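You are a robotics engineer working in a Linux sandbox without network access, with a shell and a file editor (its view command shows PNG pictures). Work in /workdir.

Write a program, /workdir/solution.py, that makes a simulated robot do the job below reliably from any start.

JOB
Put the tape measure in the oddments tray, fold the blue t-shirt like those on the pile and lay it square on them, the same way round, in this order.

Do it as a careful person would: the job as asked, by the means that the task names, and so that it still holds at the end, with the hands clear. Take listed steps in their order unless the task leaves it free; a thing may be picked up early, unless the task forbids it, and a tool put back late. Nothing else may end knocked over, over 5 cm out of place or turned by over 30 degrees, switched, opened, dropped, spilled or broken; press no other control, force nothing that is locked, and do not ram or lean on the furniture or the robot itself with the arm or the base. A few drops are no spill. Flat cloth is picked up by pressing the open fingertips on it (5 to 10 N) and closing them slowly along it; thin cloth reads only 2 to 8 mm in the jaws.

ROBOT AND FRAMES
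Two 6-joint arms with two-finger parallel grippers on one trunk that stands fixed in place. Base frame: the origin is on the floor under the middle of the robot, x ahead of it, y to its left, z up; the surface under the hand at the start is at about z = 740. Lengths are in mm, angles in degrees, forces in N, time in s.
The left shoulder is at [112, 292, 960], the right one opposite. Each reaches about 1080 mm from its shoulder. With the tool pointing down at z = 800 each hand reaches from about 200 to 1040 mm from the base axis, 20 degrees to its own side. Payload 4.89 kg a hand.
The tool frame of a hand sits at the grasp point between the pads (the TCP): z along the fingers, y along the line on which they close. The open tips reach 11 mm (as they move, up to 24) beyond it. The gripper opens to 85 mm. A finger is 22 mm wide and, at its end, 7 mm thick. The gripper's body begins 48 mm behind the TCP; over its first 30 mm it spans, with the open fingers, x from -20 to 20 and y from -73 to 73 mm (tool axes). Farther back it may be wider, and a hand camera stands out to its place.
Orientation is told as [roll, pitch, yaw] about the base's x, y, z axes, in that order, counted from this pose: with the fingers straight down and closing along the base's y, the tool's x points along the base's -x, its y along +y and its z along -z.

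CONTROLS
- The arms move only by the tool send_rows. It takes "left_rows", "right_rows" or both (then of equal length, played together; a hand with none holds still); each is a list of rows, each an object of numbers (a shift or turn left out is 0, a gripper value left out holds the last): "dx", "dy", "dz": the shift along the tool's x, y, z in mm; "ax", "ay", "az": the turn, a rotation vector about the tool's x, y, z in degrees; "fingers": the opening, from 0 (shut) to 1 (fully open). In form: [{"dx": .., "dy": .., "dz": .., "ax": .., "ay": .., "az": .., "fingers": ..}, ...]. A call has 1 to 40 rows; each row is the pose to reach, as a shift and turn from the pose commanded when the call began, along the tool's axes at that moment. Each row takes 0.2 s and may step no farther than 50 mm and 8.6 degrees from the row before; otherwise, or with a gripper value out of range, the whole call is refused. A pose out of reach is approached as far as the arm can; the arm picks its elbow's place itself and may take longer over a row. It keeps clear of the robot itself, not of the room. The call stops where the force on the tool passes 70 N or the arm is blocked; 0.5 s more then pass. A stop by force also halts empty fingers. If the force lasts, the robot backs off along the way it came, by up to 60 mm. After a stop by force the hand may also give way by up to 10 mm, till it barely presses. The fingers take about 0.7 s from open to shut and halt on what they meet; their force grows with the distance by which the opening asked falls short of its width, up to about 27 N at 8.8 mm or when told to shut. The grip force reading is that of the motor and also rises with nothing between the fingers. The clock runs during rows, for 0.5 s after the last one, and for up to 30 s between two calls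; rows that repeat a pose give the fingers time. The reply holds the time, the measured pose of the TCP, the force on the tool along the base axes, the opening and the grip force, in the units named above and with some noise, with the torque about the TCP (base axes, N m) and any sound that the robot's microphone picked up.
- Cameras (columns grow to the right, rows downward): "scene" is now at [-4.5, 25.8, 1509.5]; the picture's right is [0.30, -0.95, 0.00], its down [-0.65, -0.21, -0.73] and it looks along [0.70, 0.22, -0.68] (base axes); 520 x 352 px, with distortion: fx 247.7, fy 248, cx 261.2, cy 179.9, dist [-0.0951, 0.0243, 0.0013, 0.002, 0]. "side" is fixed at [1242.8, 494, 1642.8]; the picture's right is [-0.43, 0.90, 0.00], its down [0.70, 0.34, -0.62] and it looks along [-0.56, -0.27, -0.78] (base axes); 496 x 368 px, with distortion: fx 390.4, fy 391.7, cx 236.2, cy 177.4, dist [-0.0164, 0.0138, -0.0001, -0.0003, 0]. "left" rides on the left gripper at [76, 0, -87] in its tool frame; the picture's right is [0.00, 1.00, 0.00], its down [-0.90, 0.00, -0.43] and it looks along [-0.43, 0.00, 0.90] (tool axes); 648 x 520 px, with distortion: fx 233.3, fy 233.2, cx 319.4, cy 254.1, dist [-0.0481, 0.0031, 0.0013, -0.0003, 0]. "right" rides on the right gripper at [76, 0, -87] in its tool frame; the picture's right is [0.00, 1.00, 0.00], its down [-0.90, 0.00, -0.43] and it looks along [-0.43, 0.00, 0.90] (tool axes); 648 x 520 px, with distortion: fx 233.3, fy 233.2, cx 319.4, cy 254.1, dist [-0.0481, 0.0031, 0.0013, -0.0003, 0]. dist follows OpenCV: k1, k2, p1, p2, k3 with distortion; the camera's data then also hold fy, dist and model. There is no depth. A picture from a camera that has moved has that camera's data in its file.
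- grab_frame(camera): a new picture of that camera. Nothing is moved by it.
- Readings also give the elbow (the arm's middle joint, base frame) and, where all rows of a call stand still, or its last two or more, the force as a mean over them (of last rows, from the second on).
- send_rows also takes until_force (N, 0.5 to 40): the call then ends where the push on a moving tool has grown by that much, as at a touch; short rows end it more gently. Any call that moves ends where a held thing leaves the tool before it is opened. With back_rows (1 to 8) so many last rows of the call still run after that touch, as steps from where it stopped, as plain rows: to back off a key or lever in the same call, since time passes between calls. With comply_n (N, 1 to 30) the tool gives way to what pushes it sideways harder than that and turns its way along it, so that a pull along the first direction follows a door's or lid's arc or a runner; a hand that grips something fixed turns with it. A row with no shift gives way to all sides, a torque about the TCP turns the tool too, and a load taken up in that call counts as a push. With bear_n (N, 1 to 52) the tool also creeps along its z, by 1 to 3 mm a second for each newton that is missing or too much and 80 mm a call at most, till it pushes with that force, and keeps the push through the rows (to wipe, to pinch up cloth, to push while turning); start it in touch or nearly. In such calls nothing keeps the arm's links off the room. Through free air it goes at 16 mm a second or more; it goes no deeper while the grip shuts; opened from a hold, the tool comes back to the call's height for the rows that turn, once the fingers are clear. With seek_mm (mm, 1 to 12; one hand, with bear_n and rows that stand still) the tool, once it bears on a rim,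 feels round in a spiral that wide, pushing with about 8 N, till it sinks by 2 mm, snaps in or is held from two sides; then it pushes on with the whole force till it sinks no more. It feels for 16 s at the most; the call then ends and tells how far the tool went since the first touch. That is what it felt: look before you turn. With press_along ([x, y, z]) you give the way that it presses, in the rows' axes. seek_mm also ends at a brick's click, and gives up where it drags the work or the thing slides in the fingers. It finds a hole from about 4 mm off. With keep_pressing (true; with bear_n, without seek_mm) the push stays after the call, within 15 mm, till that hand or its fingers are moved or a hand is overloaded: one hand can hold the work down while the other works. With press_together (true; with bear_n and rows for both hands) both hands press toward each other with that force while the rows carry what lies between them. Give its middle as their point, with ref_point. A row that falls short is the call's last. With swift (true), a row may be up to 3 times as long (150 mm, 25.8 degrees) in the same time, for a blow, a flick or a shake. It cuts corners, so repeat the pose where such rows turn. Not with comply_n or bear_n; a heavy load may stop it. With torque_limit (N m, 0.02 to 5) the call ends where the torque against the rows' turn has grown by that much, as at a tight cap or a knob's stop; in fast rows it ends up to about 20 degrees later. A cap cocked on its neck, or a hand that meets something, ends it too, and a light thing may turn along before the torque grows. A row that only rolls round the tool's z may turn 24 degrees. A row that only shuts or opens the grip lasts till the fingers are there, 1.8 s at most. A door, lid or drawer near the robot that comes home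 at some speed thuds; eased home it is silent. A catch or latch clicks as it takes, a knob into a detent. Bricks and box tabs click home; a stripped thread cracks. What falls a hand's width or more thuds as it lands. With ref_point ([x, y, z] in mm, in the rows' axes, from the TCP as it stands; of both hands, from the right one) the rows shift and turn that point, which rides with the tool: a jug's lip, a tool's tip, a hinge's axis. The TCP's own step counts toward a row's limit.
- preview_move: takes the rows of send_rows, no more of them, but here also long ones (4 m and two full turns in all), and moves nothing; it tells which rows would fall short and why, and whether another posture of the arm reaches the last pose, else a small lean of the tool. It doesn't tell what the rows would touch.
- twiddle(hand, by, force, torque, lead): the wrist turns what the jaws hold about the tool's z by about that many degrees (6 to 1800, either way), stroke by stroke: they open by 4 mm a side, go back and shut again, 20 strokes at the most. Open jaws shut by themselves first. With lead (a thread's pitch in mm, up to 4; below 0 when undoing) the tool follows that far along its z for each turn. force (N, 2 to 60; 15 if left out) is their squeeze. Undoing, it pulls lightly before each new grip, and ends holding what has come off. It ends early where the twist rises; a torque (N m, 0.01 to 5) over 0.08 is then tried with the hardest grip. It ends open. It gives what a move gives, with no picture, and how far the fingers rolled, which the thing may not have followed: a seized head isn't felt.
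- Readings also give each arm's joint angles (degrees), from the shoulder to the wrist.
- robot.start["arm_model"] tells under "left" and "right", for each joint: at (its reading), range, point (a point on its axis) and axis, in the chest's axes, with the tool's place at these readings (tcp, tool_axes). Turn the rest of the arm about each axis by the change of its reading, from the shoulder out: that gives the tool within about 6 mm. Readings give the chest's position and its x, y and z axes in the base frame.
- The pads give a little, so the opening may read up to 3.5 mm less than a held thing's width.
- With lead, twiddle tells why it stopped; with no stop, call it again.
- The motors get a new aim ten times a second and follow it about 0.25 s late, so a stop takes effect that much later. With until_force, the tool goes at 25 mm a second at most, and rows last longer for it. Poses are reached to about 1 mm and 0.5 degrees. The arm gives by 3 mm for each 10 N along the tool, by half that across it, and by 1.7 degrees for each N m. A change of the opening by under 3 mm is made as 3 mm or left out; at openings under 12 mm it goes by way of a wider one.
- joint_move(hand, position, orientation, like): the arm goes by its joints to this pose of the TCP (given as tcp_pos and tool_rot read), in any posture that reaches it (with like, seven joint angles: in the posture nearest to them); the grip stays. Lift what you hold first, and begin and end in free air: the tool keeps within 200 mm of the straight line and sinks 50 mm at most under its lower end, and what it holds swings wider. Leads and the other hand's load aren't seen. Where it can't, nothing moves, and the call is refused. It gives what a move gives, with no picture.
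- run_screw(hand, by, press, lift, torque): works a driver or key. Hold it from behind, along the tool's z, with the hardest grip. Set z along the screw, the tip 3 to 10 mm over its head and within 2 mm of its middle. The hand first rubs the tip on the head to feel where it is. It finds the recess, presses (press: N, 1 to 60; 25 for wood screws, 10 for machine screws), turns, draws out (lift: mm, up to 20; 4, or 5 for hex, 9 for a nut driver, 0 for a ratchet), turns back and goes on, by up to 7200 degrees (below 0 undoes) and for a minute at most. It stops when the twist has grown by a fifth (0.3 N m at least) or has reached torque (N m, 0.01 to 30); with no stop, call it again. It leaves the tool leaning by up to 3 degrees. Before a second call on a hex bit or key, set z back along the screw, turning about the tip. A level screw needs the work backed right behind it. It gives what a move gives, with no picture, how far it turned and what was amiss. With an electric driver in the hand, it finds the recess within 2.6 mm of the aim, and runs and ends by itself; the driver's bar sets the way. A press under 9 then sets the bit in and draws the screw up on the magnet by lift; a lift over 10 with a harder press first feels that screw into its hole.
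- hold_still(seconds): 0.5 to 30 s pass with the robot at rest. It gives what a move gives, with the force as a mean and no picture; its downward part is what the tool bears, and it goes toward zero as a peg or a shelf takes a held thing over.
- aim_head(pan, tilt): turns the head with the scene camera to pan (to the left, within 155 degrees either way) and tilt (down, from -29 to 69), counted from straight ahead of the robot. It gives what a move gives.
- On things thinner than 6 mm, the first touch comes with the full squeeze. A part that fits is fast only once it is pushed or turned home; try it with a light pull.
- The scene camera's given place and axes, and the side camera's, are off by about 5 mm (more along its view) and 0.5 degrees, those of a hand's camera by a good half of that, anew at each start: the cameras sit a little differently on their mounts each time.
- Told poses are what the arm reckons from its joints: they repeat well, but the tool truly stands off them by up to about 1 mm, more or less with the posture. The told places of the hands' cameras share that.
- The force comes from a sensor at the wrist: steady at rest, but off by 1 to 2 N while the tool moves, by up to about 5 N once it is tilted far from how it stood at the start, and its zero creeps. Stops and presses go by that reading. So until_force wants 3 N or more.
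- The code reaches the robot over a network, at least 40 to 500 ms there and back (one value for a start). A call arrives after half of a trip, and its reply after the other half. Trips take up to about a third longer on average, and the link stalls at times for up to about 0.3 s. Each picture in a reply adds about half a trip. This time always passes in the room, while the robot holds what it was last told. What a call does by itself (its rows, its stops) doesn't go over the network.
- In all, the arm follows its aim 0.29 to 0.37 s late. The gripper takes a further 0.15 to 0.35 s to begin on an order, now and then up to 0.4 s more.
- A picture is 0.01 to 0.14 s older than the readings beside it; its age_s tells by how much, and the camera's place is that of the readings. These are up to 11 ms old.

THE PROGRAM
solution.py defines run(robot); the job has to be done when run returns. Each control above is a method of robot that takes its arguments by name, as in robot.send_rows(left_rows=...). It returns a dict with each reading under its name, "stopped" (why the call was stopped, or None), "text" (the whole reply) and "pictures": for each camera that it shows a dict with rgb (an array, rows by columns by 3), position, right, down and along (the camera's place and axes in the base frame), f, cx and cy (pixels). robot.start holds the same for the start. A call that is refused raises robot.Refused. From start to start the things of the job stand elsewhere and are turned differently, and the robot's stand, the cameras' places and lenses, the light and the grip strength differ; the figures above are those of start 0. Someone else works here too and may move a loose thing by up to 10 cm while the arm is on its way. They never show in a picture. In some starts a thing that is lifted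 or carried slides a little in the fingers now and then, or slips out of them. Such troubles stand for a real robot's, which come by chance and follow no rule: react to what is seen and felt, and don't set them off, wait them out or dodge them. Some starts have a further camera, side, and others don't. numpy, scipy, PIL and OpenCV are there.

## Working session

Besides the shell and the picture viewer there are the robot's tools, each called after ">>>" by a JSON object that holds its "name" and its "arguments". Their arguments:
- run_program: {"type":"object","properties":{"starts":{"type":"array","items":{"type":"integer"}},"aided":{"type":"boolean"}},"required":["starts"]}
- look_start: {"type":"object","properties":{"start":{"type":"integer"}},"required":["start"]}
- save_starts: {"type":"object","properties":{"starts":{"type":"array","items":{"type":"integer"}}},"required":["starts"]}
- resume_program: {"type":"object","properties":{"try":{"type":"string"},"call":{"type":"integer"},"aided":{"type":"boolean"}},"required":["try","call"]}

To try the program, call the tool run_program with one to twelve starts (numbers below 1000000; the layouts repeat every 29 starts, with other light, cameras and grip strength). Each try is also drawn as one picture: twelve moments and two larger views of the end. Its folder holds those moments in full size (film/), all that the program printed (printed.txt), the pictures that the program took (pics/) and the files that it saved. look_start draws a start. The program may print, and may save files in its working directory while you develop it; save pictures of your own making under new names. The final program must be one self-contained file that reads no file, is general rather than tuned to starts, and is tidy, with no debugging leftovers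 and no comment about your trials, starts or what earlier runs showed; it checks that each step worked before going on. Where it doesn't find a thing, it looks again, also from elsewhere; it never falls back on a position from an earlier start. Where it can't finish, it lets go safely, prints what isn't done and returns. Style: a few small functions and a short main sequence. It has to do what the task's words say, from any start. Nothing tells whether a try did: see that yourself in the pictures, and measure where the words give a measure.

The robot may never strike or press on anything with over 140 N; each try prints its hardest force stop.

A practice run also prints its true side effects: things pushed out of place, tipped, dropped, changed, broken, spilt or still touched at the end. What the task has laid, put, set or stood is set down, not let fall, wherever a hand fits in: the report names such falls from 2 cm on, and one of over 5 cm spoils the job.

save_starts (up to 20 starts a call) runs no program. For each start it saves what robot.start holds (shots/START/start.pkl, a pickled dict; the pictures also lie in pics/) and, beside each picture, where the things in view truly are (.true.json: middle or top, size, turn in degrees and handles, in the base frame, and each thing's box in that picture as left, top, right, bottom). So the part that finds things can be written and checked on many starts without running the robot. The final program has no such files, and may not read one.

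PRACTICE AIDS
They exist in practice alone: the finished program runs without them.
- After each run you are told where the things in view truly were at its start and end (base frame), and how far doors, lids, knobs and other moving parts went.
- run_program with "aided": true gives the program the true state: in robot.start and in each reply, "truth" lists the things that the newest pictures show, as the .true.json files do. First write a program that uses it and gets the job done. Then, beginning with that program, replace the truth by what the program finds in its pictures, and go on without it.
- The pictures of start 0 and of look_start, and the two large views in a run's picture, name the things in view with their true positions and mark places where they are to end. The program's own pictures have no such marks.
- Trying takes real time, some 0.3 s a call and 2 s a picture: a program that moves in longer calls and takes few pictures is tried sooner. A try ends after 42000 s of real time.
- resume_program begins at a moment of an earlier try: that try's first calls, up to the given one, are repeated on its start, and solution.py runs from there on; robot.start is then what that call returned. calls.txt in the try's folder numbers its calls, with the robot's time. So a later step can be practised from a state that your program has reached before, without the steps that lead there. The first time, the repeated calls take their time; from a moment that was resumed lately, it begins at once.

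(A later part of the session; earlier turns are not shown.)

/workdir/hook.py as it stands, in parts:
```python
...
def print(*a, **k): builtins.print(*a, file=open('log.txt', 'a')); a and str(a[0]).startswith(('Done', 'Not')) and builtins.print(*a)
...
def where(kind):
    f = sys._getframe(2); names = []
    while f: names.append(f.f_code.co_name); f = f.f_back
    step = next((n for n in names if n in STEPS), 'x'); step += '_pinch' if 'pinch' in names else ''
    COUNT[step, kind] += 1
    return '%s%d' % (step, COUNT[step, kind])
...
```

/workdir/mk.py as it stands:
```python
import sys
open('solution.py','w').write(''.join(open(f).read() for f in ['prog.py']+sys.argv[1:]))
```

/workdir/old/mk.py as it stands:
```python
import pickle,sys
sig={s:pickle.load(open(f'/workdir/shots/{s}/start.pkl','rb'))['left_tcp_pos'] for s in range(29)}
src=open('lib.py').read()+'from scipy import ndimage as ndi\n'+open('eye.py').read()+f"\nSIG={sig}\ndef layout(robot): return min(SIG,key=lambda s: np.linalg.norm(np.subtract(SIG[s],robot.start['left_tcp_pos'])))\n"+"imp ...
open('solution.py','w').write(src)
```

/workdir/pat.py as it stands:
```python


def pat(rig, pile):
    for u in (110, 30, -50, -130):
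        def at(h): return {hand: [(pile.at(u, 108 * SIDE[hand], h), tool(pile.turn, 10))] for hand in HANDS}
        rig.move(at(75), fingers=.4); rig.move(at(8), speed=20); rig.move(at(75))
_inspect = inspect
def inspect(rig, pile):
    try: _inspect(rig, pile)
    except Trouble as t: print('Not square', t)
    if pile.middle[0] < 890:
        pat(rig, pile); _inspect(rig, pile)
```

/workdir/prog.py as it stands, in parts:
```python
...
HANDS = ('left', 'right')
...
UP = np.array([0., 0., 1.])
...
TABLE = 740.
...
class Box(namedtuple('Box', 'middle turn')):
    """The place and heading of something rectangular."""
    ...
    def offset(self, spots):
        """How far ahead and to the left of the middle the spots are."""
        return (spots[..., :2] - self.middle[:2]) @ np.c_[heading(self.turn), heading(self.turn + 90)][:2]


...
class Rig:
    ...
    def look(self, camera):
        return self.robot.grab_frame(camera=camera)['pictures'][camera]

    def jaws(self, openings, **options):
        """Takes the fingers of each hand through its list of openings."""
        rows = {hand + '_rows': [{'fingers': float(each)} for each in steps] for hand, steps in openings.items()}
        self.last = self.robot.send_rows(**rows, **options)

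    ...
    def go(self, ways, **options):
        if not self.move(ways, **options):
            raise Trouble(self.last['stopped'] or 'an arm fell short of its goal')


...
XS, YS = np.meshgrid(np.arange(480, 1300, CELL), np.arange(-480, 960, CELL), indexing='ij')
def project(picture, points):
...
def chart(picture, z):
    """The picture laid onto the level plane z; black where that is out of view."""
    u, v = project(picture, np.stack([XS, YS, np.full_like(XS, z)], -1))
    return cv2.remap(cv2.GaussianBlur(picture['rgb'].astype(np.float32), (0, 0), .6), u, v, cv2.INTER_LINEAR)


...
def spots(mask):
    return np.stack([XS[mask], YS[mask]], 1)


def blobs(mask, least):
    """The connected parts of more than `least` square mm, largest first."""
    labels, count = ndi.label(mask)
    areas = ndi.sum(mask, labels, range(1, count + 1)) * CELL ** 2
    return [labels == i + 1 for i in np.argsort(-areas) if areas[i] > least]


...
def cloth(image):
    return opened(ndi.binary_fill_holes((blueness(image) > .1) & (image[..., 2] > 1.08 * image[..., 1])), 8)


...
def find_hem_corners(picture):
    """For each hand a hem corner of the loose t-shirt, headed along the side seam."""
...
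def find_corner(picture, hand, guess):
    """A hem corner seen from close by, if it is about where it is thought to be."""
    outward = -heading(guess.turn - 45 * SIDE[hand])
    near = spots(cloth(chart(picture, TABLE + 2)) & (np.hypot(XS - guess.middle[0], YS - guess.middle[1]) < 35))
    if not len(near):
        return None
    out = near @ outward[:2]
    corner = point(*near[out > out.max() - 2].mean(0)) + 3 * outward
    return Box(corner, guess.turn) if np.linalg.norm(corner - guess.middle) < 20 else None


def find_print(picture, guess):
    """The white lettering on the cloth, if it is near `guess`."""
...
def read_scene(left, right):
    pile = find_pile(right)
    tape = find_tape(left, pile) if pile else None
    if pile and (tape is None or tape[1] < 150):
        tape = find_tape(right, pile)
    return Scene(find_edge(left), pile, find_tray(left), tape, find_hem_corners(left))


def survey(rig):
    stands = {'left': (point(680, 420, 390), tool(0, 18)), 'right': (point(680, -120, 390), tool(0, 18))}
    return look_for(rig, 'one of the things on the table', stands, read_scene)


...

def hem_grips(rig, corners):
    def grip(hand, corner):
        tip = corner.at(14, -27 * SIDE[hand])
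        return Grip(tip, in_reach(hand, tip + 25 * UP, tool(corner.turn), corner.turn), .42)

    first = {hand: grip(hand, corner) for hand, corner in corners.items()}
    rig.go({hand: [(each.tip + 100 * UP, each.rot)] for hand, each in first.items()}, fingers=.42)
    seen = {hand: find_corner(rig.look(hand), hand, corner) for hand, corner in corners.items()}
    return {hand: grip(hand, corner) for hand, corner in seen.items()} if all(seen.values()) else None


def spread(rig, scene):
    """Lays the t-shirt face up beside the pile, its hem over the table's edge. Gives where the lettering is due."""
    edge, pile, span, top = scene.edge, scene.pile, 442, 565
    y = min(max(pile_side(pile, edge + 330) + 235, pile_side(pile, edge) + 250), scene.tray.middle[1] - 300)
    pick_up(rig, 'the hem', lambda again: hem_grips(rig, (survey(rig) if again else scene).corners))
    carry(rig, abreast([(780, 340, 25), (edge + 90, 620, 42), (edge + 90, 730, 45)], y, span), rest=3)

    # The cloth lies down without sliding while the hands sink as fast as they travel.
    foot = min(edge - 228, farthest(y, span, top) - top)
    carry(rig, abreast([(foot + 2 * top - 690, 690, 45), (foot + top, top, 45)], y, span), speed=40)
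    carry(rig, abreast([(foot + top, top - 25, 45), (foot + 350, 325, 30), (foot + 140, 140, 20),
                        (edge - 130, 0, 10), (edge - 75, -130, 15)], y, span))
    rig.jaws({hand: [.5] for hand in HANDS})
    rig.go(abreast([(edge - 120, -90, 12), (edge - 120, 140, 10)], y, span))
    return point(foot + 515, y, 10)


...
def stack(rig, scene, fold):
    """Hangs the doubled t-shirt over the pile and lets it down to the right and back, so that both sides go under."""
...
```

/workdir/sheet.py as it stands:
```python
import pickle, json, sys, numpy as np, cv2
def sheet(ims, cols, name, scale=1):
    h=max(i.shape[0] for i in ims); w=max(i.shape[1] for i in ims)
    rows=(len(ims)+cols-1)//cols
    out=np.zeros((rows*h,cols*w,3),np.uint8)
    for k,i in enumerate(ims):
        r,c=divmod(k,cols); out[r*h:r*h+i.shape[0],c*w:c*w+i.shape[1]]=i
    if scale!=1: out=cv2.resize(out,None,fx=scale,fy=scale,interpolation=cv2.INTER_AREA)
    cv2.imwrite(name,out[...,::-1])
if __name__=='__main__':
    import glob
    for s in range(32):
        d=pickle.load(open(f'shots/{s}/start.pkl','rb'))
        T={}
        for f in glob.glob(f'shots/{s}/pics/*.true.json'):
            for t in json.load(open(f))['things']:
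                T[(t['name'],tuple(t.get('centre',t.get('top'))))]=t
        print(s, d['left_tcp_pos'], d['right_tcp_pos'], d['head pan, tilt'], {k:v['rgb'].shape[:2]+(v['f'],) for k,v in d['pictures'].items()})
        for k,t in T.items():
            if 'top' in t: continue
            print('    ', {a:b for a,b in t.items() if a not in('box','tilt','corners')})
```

View /workdir/runs/023_start3005/film.png

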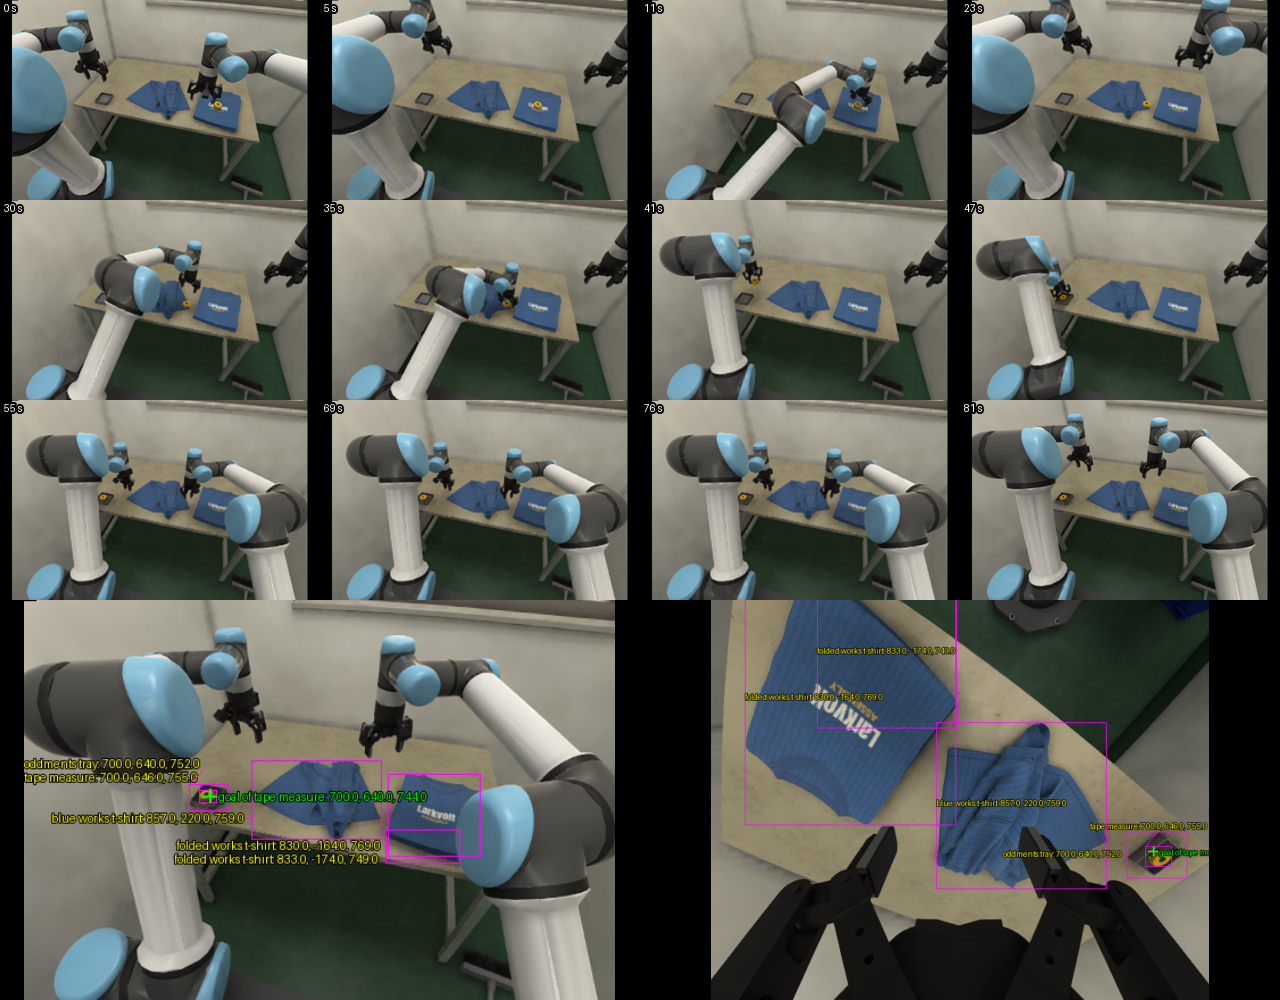

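```bash
cd /workdir; cat > tmp11.py <<'E'
import sys,glob,json,numpy as np,cv2
from PIL import Image
import prog
from prog import *
from sheet import sheet
def load(f):
    p={k:np.array(v) if isinstance(v,list) else v for k,v in json.load(open(f[:-3]+'json')).items()}; p['rgb']=np.array(Image.open(f).convert('RGB')); return p
d='runs/023_start3005/pics/'
for a,b,c,e in [('036','037','040','041'),('043','044','047','048')]:
    sc=read_scene(load(d+a+'_left.png'),load(d+b+'_right.png')); print(sc)
    for h,n in (('left',c),('right',e)):
        p=load(d+f'{n}_{h}.png'); print(h,sc.corners[h],find_corner(p,h,sc.corners[h]))
ims=[]
for n in ('002_left','016_left','036_left','041_right'):
    p=load(d+n+'.png'); im=chart(p,742); m=cloth(im); im=im.clip(0,255).astype(np.uint8).copy()
    cs,_=cv2.findContours(m.astype(np.uint8),cv2.RETR_EXTERNAL,cv2.CHAIN_APPROX_NONE); cv2.drawContours(im,cs,-1,(255,255,0),1)
    ims.append(np.ascontiguousarray(im[50:260,170:330][::-1,::-1]))
sheet(ims,4,'v/t2.png',2.8)
E
python3 tmp11.py
```

```text
Scene(edge=np.float64(595.0), pile=Box(middle=array([ 831.4576147 , -164.65118615,  779.        ]), turn=-8.972625732421875), tray=Box(middle=array([696.99993896, 643.99993896, 740.        ]), turn=0.0), tape=array([696.52424242, 649.69090909, 740.        ]), corners={'left': Box(middle=array([737.87961295, 486.52812972, 740.        ]), turn=np.float64(-19.90771956671057)), 'right': Box(middle=array([758.80751748,  15.14428322, 740.        ]), turn=np.float64(31.202180208555234))})
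left Box(middle=array([737.87961295, 486.52812972, 740.        ]), turn=np.float64(-19.90771956671057)) Box(middle=array([741.52776777, 487.91687783, 740.        ]), turn=np.float64(-19.90771956671057))
right Box(middle=array([758.80751748,  15.14428322, 740.        ]), turn=np.float64(31.202180208555234)) None
Scene(edge=np.float64(595.0), pile=Box(middle=array([ 830.94747151, -165.37654936,  779.        ]), turn=-8.746162414550781), tray=Box(middle=array([697., 644., 740.]), turn=0.0), tape=array([696.69461078, 650.05389222, 740.        ]), corners={'left': Box(middle=array([737.84657392, 486.51251107, 740.        ]), turn=np.float64(-19.488946451952728)), 'right': Box(middle=array([758.85540942,  15.13277159, 740.        ]), turn=np.float64(31.76661495247305))})
left Box(middle=array([737.84657392, 486.51251107, 740.        ]), turn=np.float64(-19.488946451952728)) Box(middle=array([742.20794435, 488.20750664, 740.        ]), turn=np.float64(-19.488946451952728))
right Box(middle=array([758.85540942,  15.13277159, 740.        ]), turn=np.float64(31.76661495247305)) None
```

View /workdir/v/t2.png

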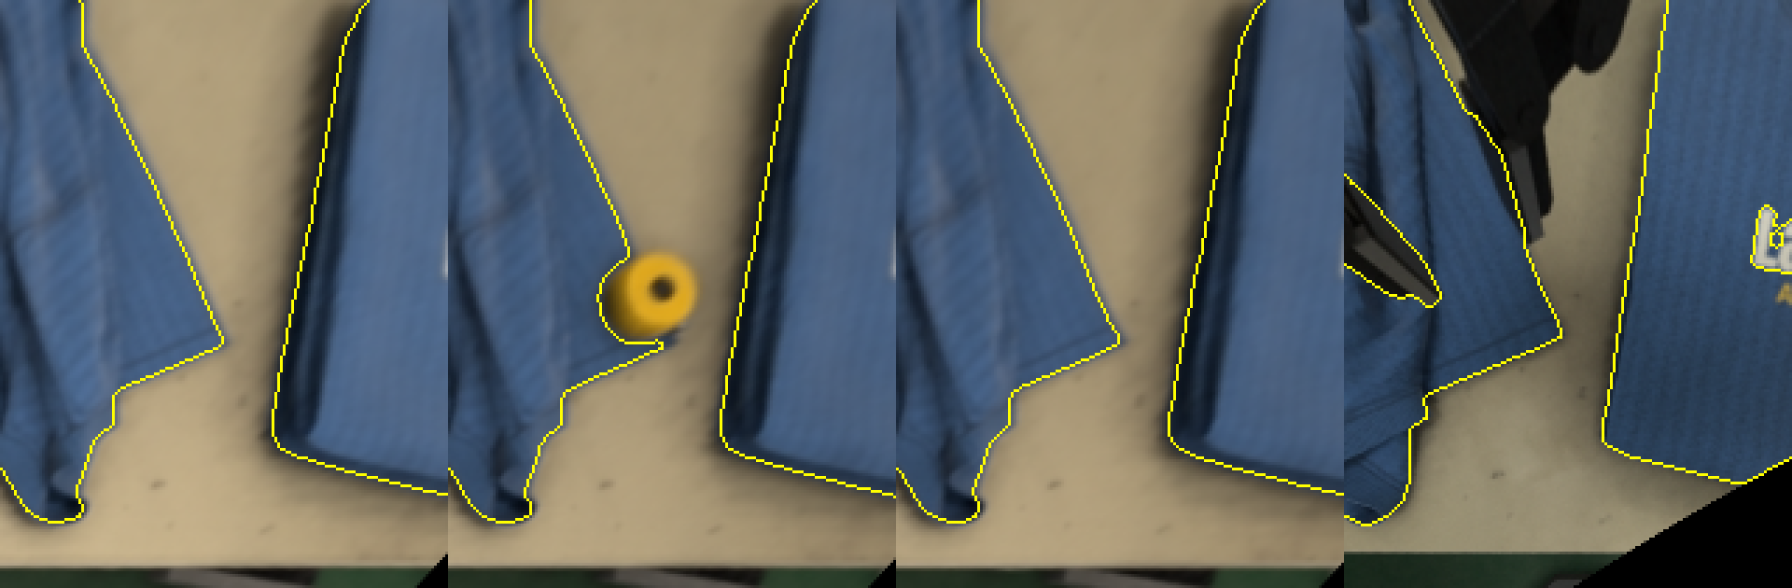

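View /workdir/v/t.png

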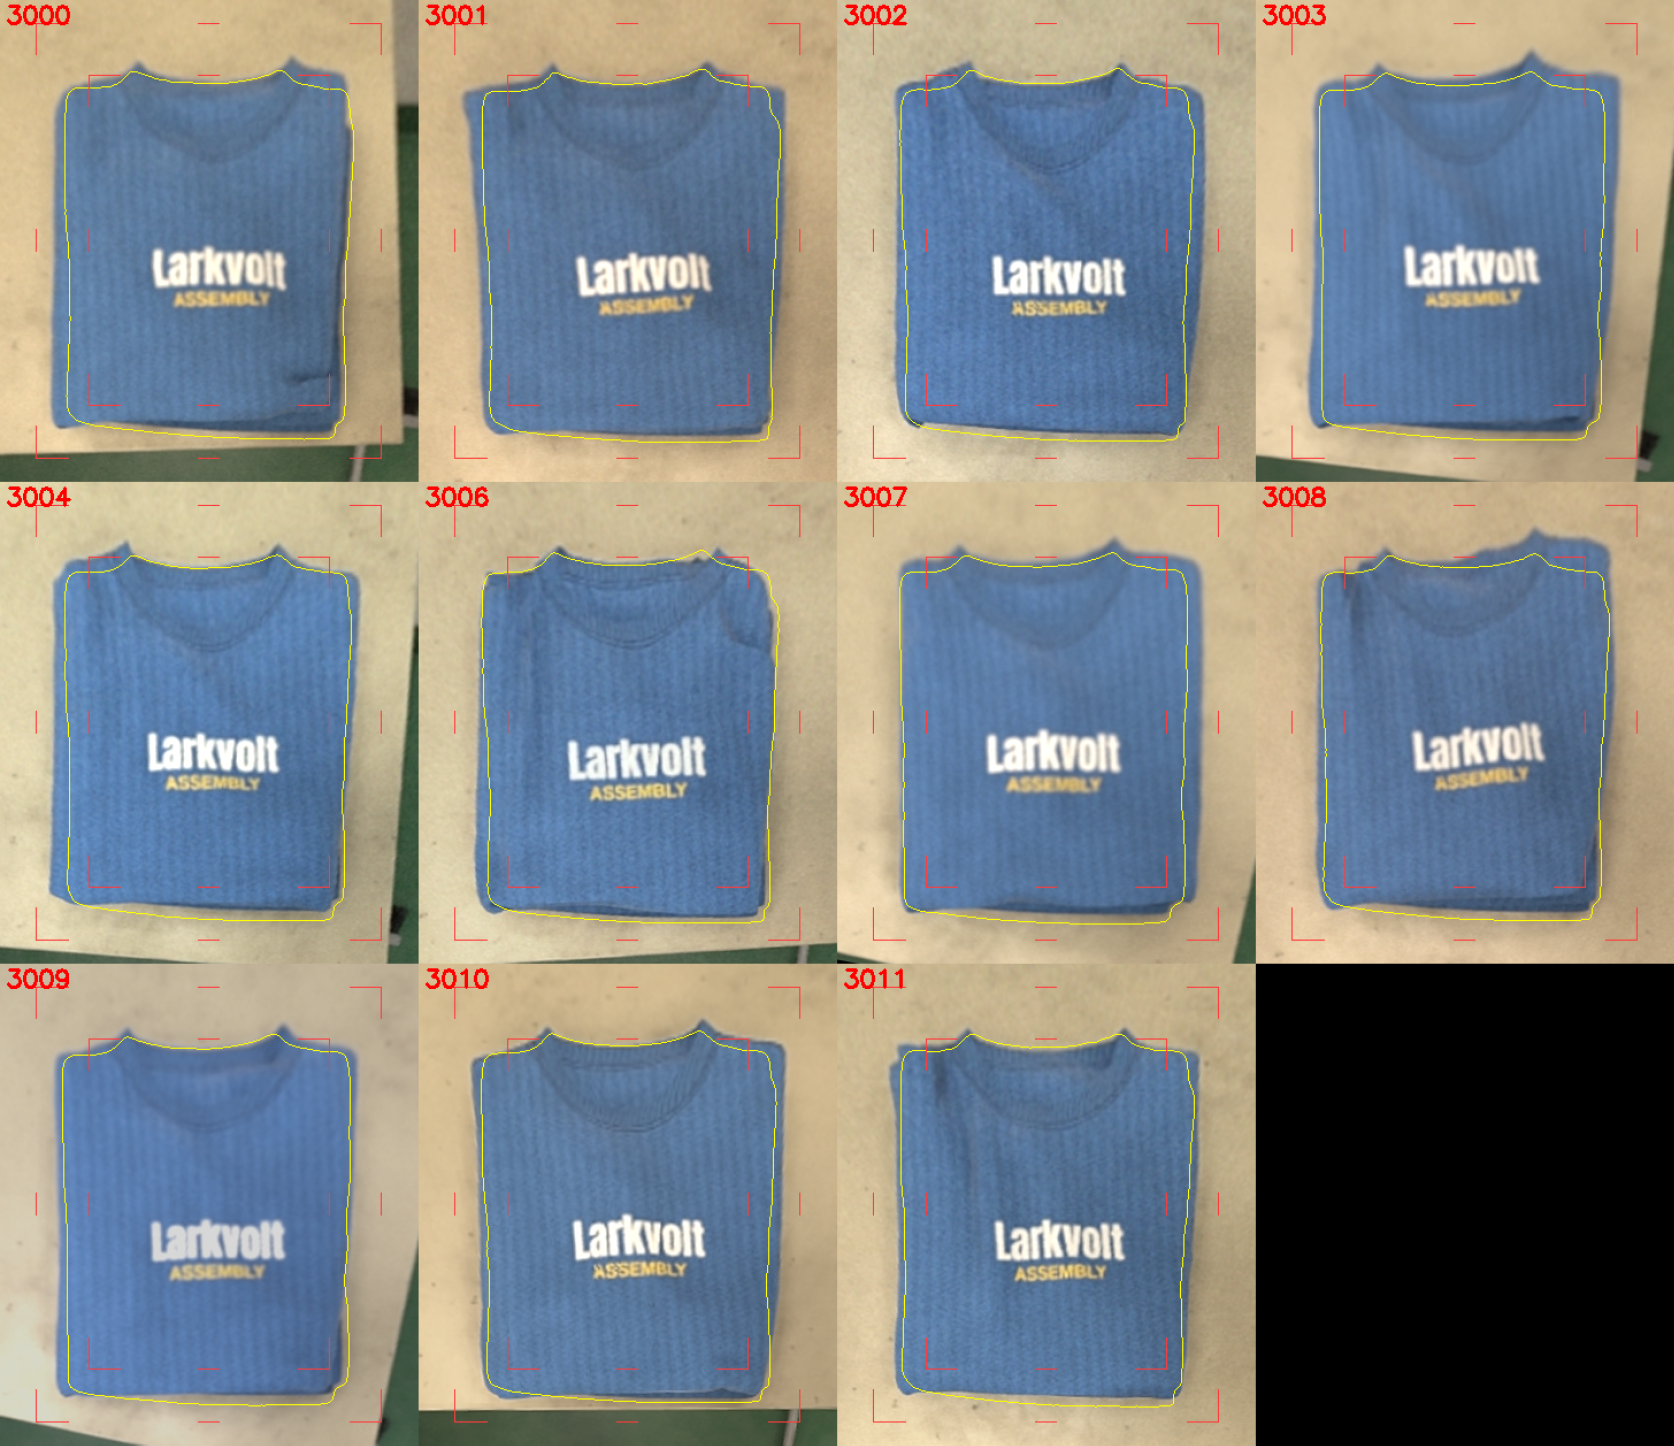

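```bash
cd /workdir; cat > tmp12.py <<'E'
from tmp11 import *
p=load(d+'041_right.png'); g=sc.corners['right']
m=cloth(chart(p,TABLE+2))&(np.hypot(XS-g.middle[0],YS-g.middle[1])<35)
for b in blobs(m,0): print('part',b.sum()*4,spots(b).mean(0))
import pickle
# gap between right hem corner and pile in all layouts
P=pickle.load(open('piles.pkl','rb'))
for s in range(29):
    T=json.load(open(sorted(glob.glob(f'shots/{s}/pics/*scene.true.json'))[0]))
    T=T if isinstance(T,list) else T.get('things',T)
    sh=[t for t in T if t['name']=='blue works t-shirt']
    if not sh: print(s,'-'); continue
    c=min(sh[0]['own_corners'][:2],key=lambda c:c[1]); b=Box(np.array(P[s][0]),P[s][1])
    print(s,round(b.offset(np.array(c))[1]-143),end='; ')
E
python3 tmp12.py | tail -4; cat runs/023_start3000/calls.txt | tr '\n' ';' | sed 's/send_rows/S/g; s/grab_frame/G/g'; echo;  ls runs/023_start3000/pics/*.png | xargs -n1 basename | tr '\n' ' '; for s in 3001 3002 3003 3004 3005 3006 3007 3008 3009 3010 3011; do echo; echo $s $(awk '{printf "%s", substr($4,1,1)}' runs/023_start$s/calls.txt); done
```

```text
right Box(middle=array([758.85540942,  15.13277159, 740.        ]), turn=np.float64(31.76661495247305)) None
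part 712 [765.50561798  37.61797753]
part 100 [753.92 -16.64]
0 63; 1 111; 2 117; 3 67; 4 115; 5 118; 6 90; 7 146; 8 62; 9 41; 10 104; 11 159; 12 170; 13 147; 14 45; 15 104; 16 107; 17 92; 18 26; 19 56; 20 68; 21 36; 22 123; 23 68; 24 90; 25 92; 26 68; 27 75; 28 134; 1 2.1 s S;2 2.1 s G;3 2.2 s G;4 5.0 s S;5 9.0 s S;6 9.1 s G;7 10.8 s S;8 12.9 s S;9 14.6 s S;10 16.4 s S;11 18.1 s S;12 22.3 s S;13 22.3 s G;14 22.4 s G;15 25.7 s S;16 25.8 s G;17 27.6 s S;18 29.6 s S;19 31.6 s S;20 32.4 s S;21 34.5 s S;22 37.3 s S;23 38.6 s S;24 40.2 s S;25 42.5 s S;26 42.5 s G;27 42.6 s G;28 45.4 s S;29 49.0 s S;30 49.1 s G;31 50.9 s S;32 52.9 s S;33 54.9 s S;34 59.3 s S;35 59.4 s G;36 61.4 s S;37 63.8 s S;38 65.0 s S;39 66.6 s S;40 69.5 s S;41 69.5 s G;42 69.6 s G;43 73.2 s S;44 73.2 s G;45 73.4 s G;46 75.1 s S;47 78.8 s S;48 80.3 s S;49 85.2 s S;50 87.8 s S;51 93.5 s S;52 95.0 s S;53 97.4 s S;54 100.7 s S;55 100.7 s G;56 104.7 s S;57 111.0 s S;58 112.4 s S;59 118.1 s S;60 122.2 s S;61 123.6 s S;62 125.1 s S;63 128.5 s S;64 128.6 s G;65 128.7 s G;66 130.9 s S;67 133.2 s S;68 137.7 s S;69 139.1 s S;70 143.2 s S;71 146.0 s S;72 149.5 s S;73 150.9 s S;74 152.4 s S;75 154.6 s S;76 156.5 s S;77 160.1 s S;78 163.8 s S;79 167.4 s S;80 171.1 s S;81 174.8 s S;82 178.4 s S;83 182.1 s S;84 183.7 s S;85 186.2 s S;86 186.2 s G;
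000_left.png 000_right.png 000_scene.png 000_side.png 002_left.png 003_right.png 007_left.png 016_left.png 017_right.png 019_right.png 032_left.png 033_right.png 037_left.png 044_left.png 051_left.png 052_right.png 055_left.png 056_right.png 070_left.png 082_left.png 083_right.png 110_right.png 
3001 sggssgssssgsssssggsggsssssssssssgssssssssssggssssssssssssssssssssg

3002 sggssgssssgsssssggsggsssssssssgssssssssggssssssssssssssssssssssg

3003 sggssgssssgsssssggsggsssssssssssgssssssssssggssssssssssssssssssssssg

3004 sggssgssssgsssssggsggsssssssssgssssssssssggssssssssssssssssssssg

3005 sggssgssssssggssgssssgsssssggsggsggsggsggsggsggsggss

3006 sggssgssssgsssssggsggsssssssssssgssssssssssggssssssssssssssssssssg

3007 sggssgssssgsssssggsggsssssssssgssssssssggssssssssssssssssssssssg

3008 sggssgssssgsssssggsggsssssssssgssssssssssggssssssssssssssssssssssg

3009 sggssgssssgsssssggsggsssssssssssgssssssssssggssssssssssssssssssssg

3010 sggssgssssgsssssggsggsssssssssgssssssssssggssssssssssssssssssssg

3011 sggssgssssgsssssggsggsssssssssssgssssssssssggssssssssssssssssssssssssg
```

View /workdir/runs/023_start3000/film.png

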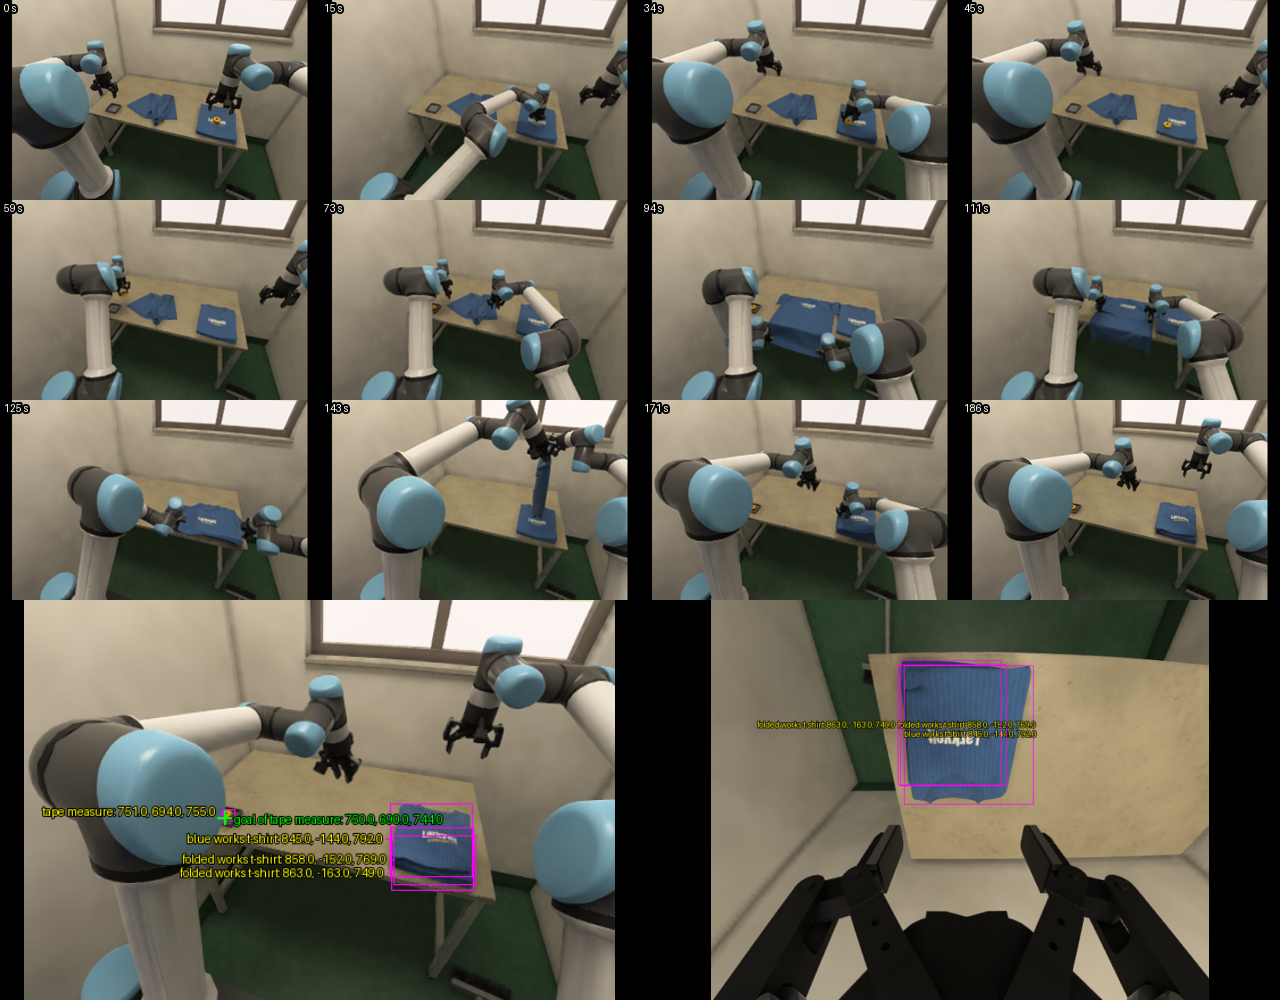

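```bash
cd /workdir; python3 - <<'E'
s=open('prog.py').read()
old=s[s.index("    near = spots(cloth(chart(picture, TABLE + 2)) & (np.hypot"):s.index("    out = near @ outward")]
new='''    parts = blobs(cloth(chart(picture, TABLE + 2)) & (np.hypot(XS - guess.middle[0], YS - guess.middle[1]) < 35), 150)
    if not parts:
        return None
    near = min(map(spots, parts), key=lambda part: (part @ outward[:2]).mean())
'''
s=s.replace(old,new)
s=s.replace("def hem_grips(rig, corners):","def hem_grips(rig, corners, height):")
s=s.replace("rig.go({hand: [(each.tip + 100 * UP, each.rot)] for hand, each in first.items()}, fingers=.42)","rig.go({hand: [(each.tip + height * UP, each.rot)] for hand, each in first.items()}, fingers=.42)")
s=s.replace("hem_grips(rig, (survey(rig) if again else scene).corners))","hem_grips(rig, (survey(rig) if again else scene).corners, 100 + 40 * again))")
open('prog.py','w').write(s)
E
diff old/prog022.py prog.py; awk 'length>120' prog.py
cat > reg.py <<'E'
"""regression of the hem corner finders on the saved pictures"""
import sys,glob,json,numpy as np,cv2
from PIL import Image
from prog import *
def load(f):
    p={k:np.array(v) if isinstance(v,list) else v for k,v in json.load(open(f[:-3]+'json')).items()}; p['rgb']=np.array(Image.open(f).convert('RGB')); return p
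for d in sorted(glob.glob('runs/0[12]*')):
    if int(d[5:8])<18 or d[5:8]=='021': continue
    fs=[f for f in sorted(glob.glob(d+'/pics/*.png')) if f.endswith(('left.png','right.png'))][2:]
    pos=[json.load(open(f[:-3]+'json'))['position'] for f in fs]
    for i in range(2,len(fs)-1):
        if fs[i].endswith('left.png') and fs[i+1].endswith('right.png') and pos[i][2]<1000 and pos[i+1][2]<1000 and pos[i][1]>400 and pos[i-2][2]>1150:
            c=find_hem_corners(load(fs[i-2])); out=[]
            for h,f in zip(HANDS,fs[i:i+2]):
                s=find_corner(load(f),h,c[h]); out.append(None if s is None else round(float(np.linalg.norm(s.middle-c[h].middle))))
            print(d[5:],out,end='; ',flush=True); break
E
python3 reg.py
```

```text
346,347c346,347
<     near = spots(cloth(chart(picture, TABLE + 2)) & (np.hypot(XS - guess.middle[0], YS - guess.middle[1]) < 35))
<     if not len(near):
---
>     parts = blobs(cloth(chart(picture, TABLE + 2)) & (np.hypot(XS - guess.middle[0], YS - guess.middle[1]) < 35), 150)
>     if not parts:
348a349
>     near = min(map(spots, parts), key=lambda part: (part @ outward[:2]).mean())
532c533
< def hem_grips(rig, corners):
---
> def hem_grips(rig, corners, height):
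538c539
<     rig.go({hand: [(each.tip + 100 * UP, each.rot)] for hand, each in first.items()}, fingers=.42)
---
>     rig.go({hand: [(each.tip + height * UP, each.rot)] for hand, each in first.items()}, fingers=.42)
547c548
<     pick_up(rig, 'the hem', lambda again: hem_grips(rig, (survey(rig) if again else scene).corners))
---
>     pick_up(rig, 'the hem', lambda again: hem_grips(rig, (survey(rig) if again else scene).corners, 100 + 40 * again))
018_start116 [5, 10]; 018_start118 [2, 8]; 018_start120 [7, 3]; 018_start124 [1, 4]; 018_start125 [4, 11]; 018_start126 [4, 4]; 018_start127 [6, 4]; 018_start129 [3, 2]; 018_start130 [0, 2]; 018_start134 [0, 7]; 018_start135 [2, 1]; 018_start143 [3, 11]; 019_start291 [4, 5]; 019_start322 [2, 4]; 019_start353 [3, 4]; 019_start383 [5, 2]; 019_start413 [4, 6]; 019_start447 [6, 6]; 019_start479 [5, 6]; 019_start509 [7, 11]; 019_start539 [7, 6]; 019_start571 [5, 5]; 019_start601 [5, 11]; 019_start631 [2, 5]; 020_start1160 [2, 8]; 020_start1197 [3, 9]; 020_start1227 [2, 9]; 020_start1257 [3, 5]; 020_start1287 [5, 5]; 020_start1319 [4, 10]; 020_start1352 [2, 5]; 020_start1382 [2, 3]; 020_start1415 [5, 3]; 020_start1445 [5, 4]; 020_start1475 [4, 8]; 020_start1506 [4, 6]; 022_start2032 [2, 2]; 022_start2063 [2, 6]; 022_start2101 [5, 2]; 022_start2143 [4, 7]; 022_start2174 [5, 5]; 022_start2189 [5, 2]; 022_start2215 [8, 5]; 022_start2234 [2, 12]; 022_start2267 [2, 6]; 022_start2307 [5, 8]; 022_start2340 [2, 9]; 022_start2358 [6, 2]; 023_start3000 [7, 11]; 023_start3001 [7, 5]; 023_start3002 [7, 3]; 023_start3003 [4, 5]; 023_start3004 [4, 7]; 023_start3005 [4, 6]; 023_start3006 [4, 9]; 023_start3007 [6, 1]; 023_start3008 [2, 9]; 023_start3009 [0, 9]; 023_start3010 [5, 6]; 023_start3011 [5, 9]; 
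```

```bash
cd /workdir; cat > dbl.py <<'E'
"""the doubled shirt before the last pick, and the packet"""
import sys,glob,json,numpy as np,cv2
from PIL import Image
import prog
from prog import *
from sheet import sheet
def load(f):
    p={k:np.array(v) if isinstance(v,list) else v for k,v in json.load(open(f[:-3]+'json')).items()}; p['rgb']=np.array(Image.open(f).convert('RGB')); return p
ims=[]
for a in sys.argv[1:]:
    run,s=a.split('_')
    fs=[f for f in sorted(glob.glob(f'runs/{run}_start{s}/pics/*.png')) if f.endswith(('left.png','right.png'))]
    L,R=load(fs[-3]),load(fs[-2]); y=R['position'][1]+10
    X,Y=np.meshgrid(np.arange(1060,560,-1.1),np.arange(y+330,y-330,-1.1),indexing='ij')
    v=lambda p,z:cv2.remap(p['rgb'],*project(p,np.stack([X,Y,0*X+z],-1)),cv2.INTER_CUBIC)
    im=np.where((Y>y+90)[...,None],v(L,746),v(R,782)); im=(255*(im/255.)**.9*min(1.7,215/np.percentile(im,97))).clip(0,255).astype(np.uint8)
    m=find_print(R,np.r_[770,y,782]); print(a,m)
    cv2.putText(im,a,(5,20),0,.7,(255,0,0),2); ims.append(im)
sheet(ims,3,'v/t.png',1.0)
E
python3 dbl.py 023_3008 022_2189 023_3006 023_3000 023_3002 023_3009
```

```text
023_3008 Box(middle=array([742., -72., 782.]), turn=0.0)
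022_2189 Box(middle=array([742.30828857,  22.95309448, 782.        ]), turn=3.8785247802734375)
023_3006 Box(middle=array([752.,   2., 782.]), turn=0.0)
023_3000 Box(middle=array([807., -73., 782.]), turn=0.0)
023_3002 Box(middle=array([752., -34., 782.]), turn=0.0)
023_3009 Box(middle=array([799.30157471, -82.67633057, 782.        ]), turn=5.599339485168457)
```

View /workdir/v/t.png

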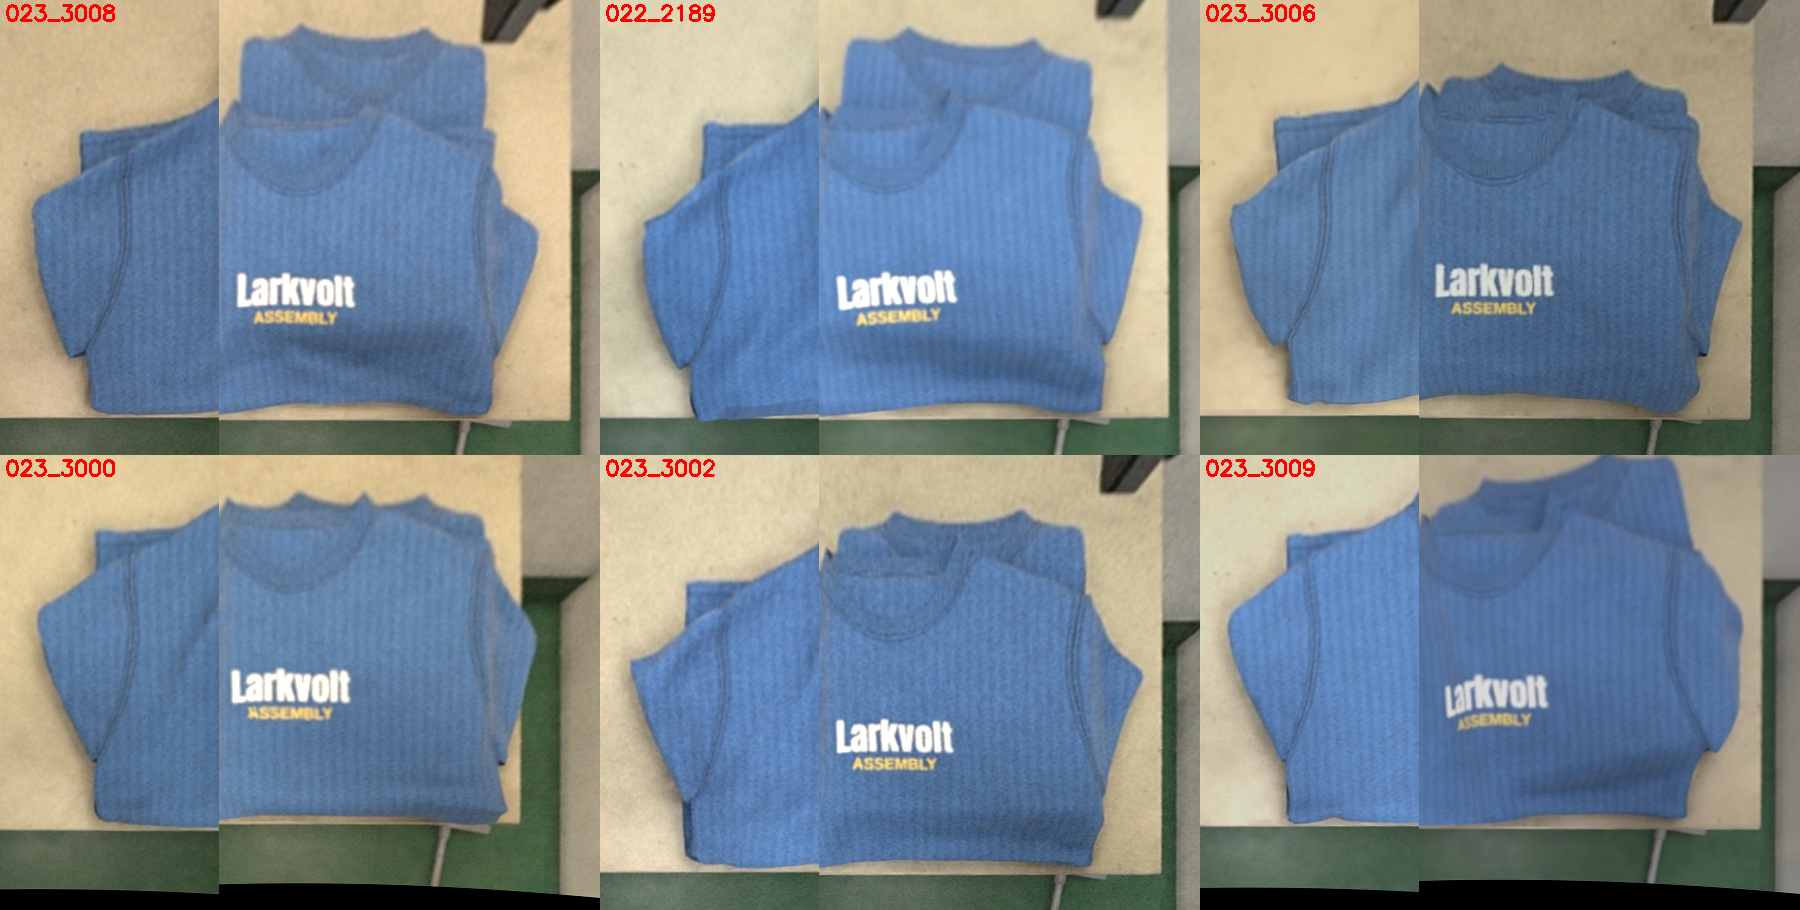

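```bash
cd /workdir; python3 mk.py; cmp prog.py solution.py && echo same; timeout 560 python3 fake.py 0 9 18 27 2>&1 | tail -12
```

```text
same
Done: the tape measure is in the tray and the t-shirt lies folded on the pile.
9 t 152 ['spread lean 0 0', 'double lean 0 0', 'stack lean 17 23']
Done: the tape measure is in the tray and the t-shirt lies folded on the pile.
18 t 134 ['spread lean 0 0', 'double lean 0 0', 'stack lean 17 15']
  start 27 call 45 ['stack', 'carry', 'go'] clear (20, 'f2', 'w3') slack (12, 'right') low (857, 'cam') q7 38
  start 27 call 46 ['stack', 'carry', 'go'] clear (27, 'f2', 'w3') slack (10, 'left') low (905, 'upper') q7 46
  start 27 call 47 ['stack', 'carry', 'go'] clear (27, 'link', 'w2') slack (13, 'left') low (816, 'cam') q7 46
  start 27 call 48 ['stack', 'release'] clear (27, 'link', 'w2') slack (13, 'right') low (816, 'cam') q7 34
  start 27 call 49 ['stack', 'release', 'go'] clear (27, 'link', 'w2') slack (16, 'right') low (826, 'cam') q7 34
  start 27 call 50 ['stack', 'go'] clear (31, 'link', 'w2') slack (141, 'left') low (905, 'upper') q7 32
Done: the tape measure is in the tray and the t-shirt lies folded on the pile.
27 t 153 ['spread lean 0 0', 'double lean 0 0', 'stack lean 17 27']
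```

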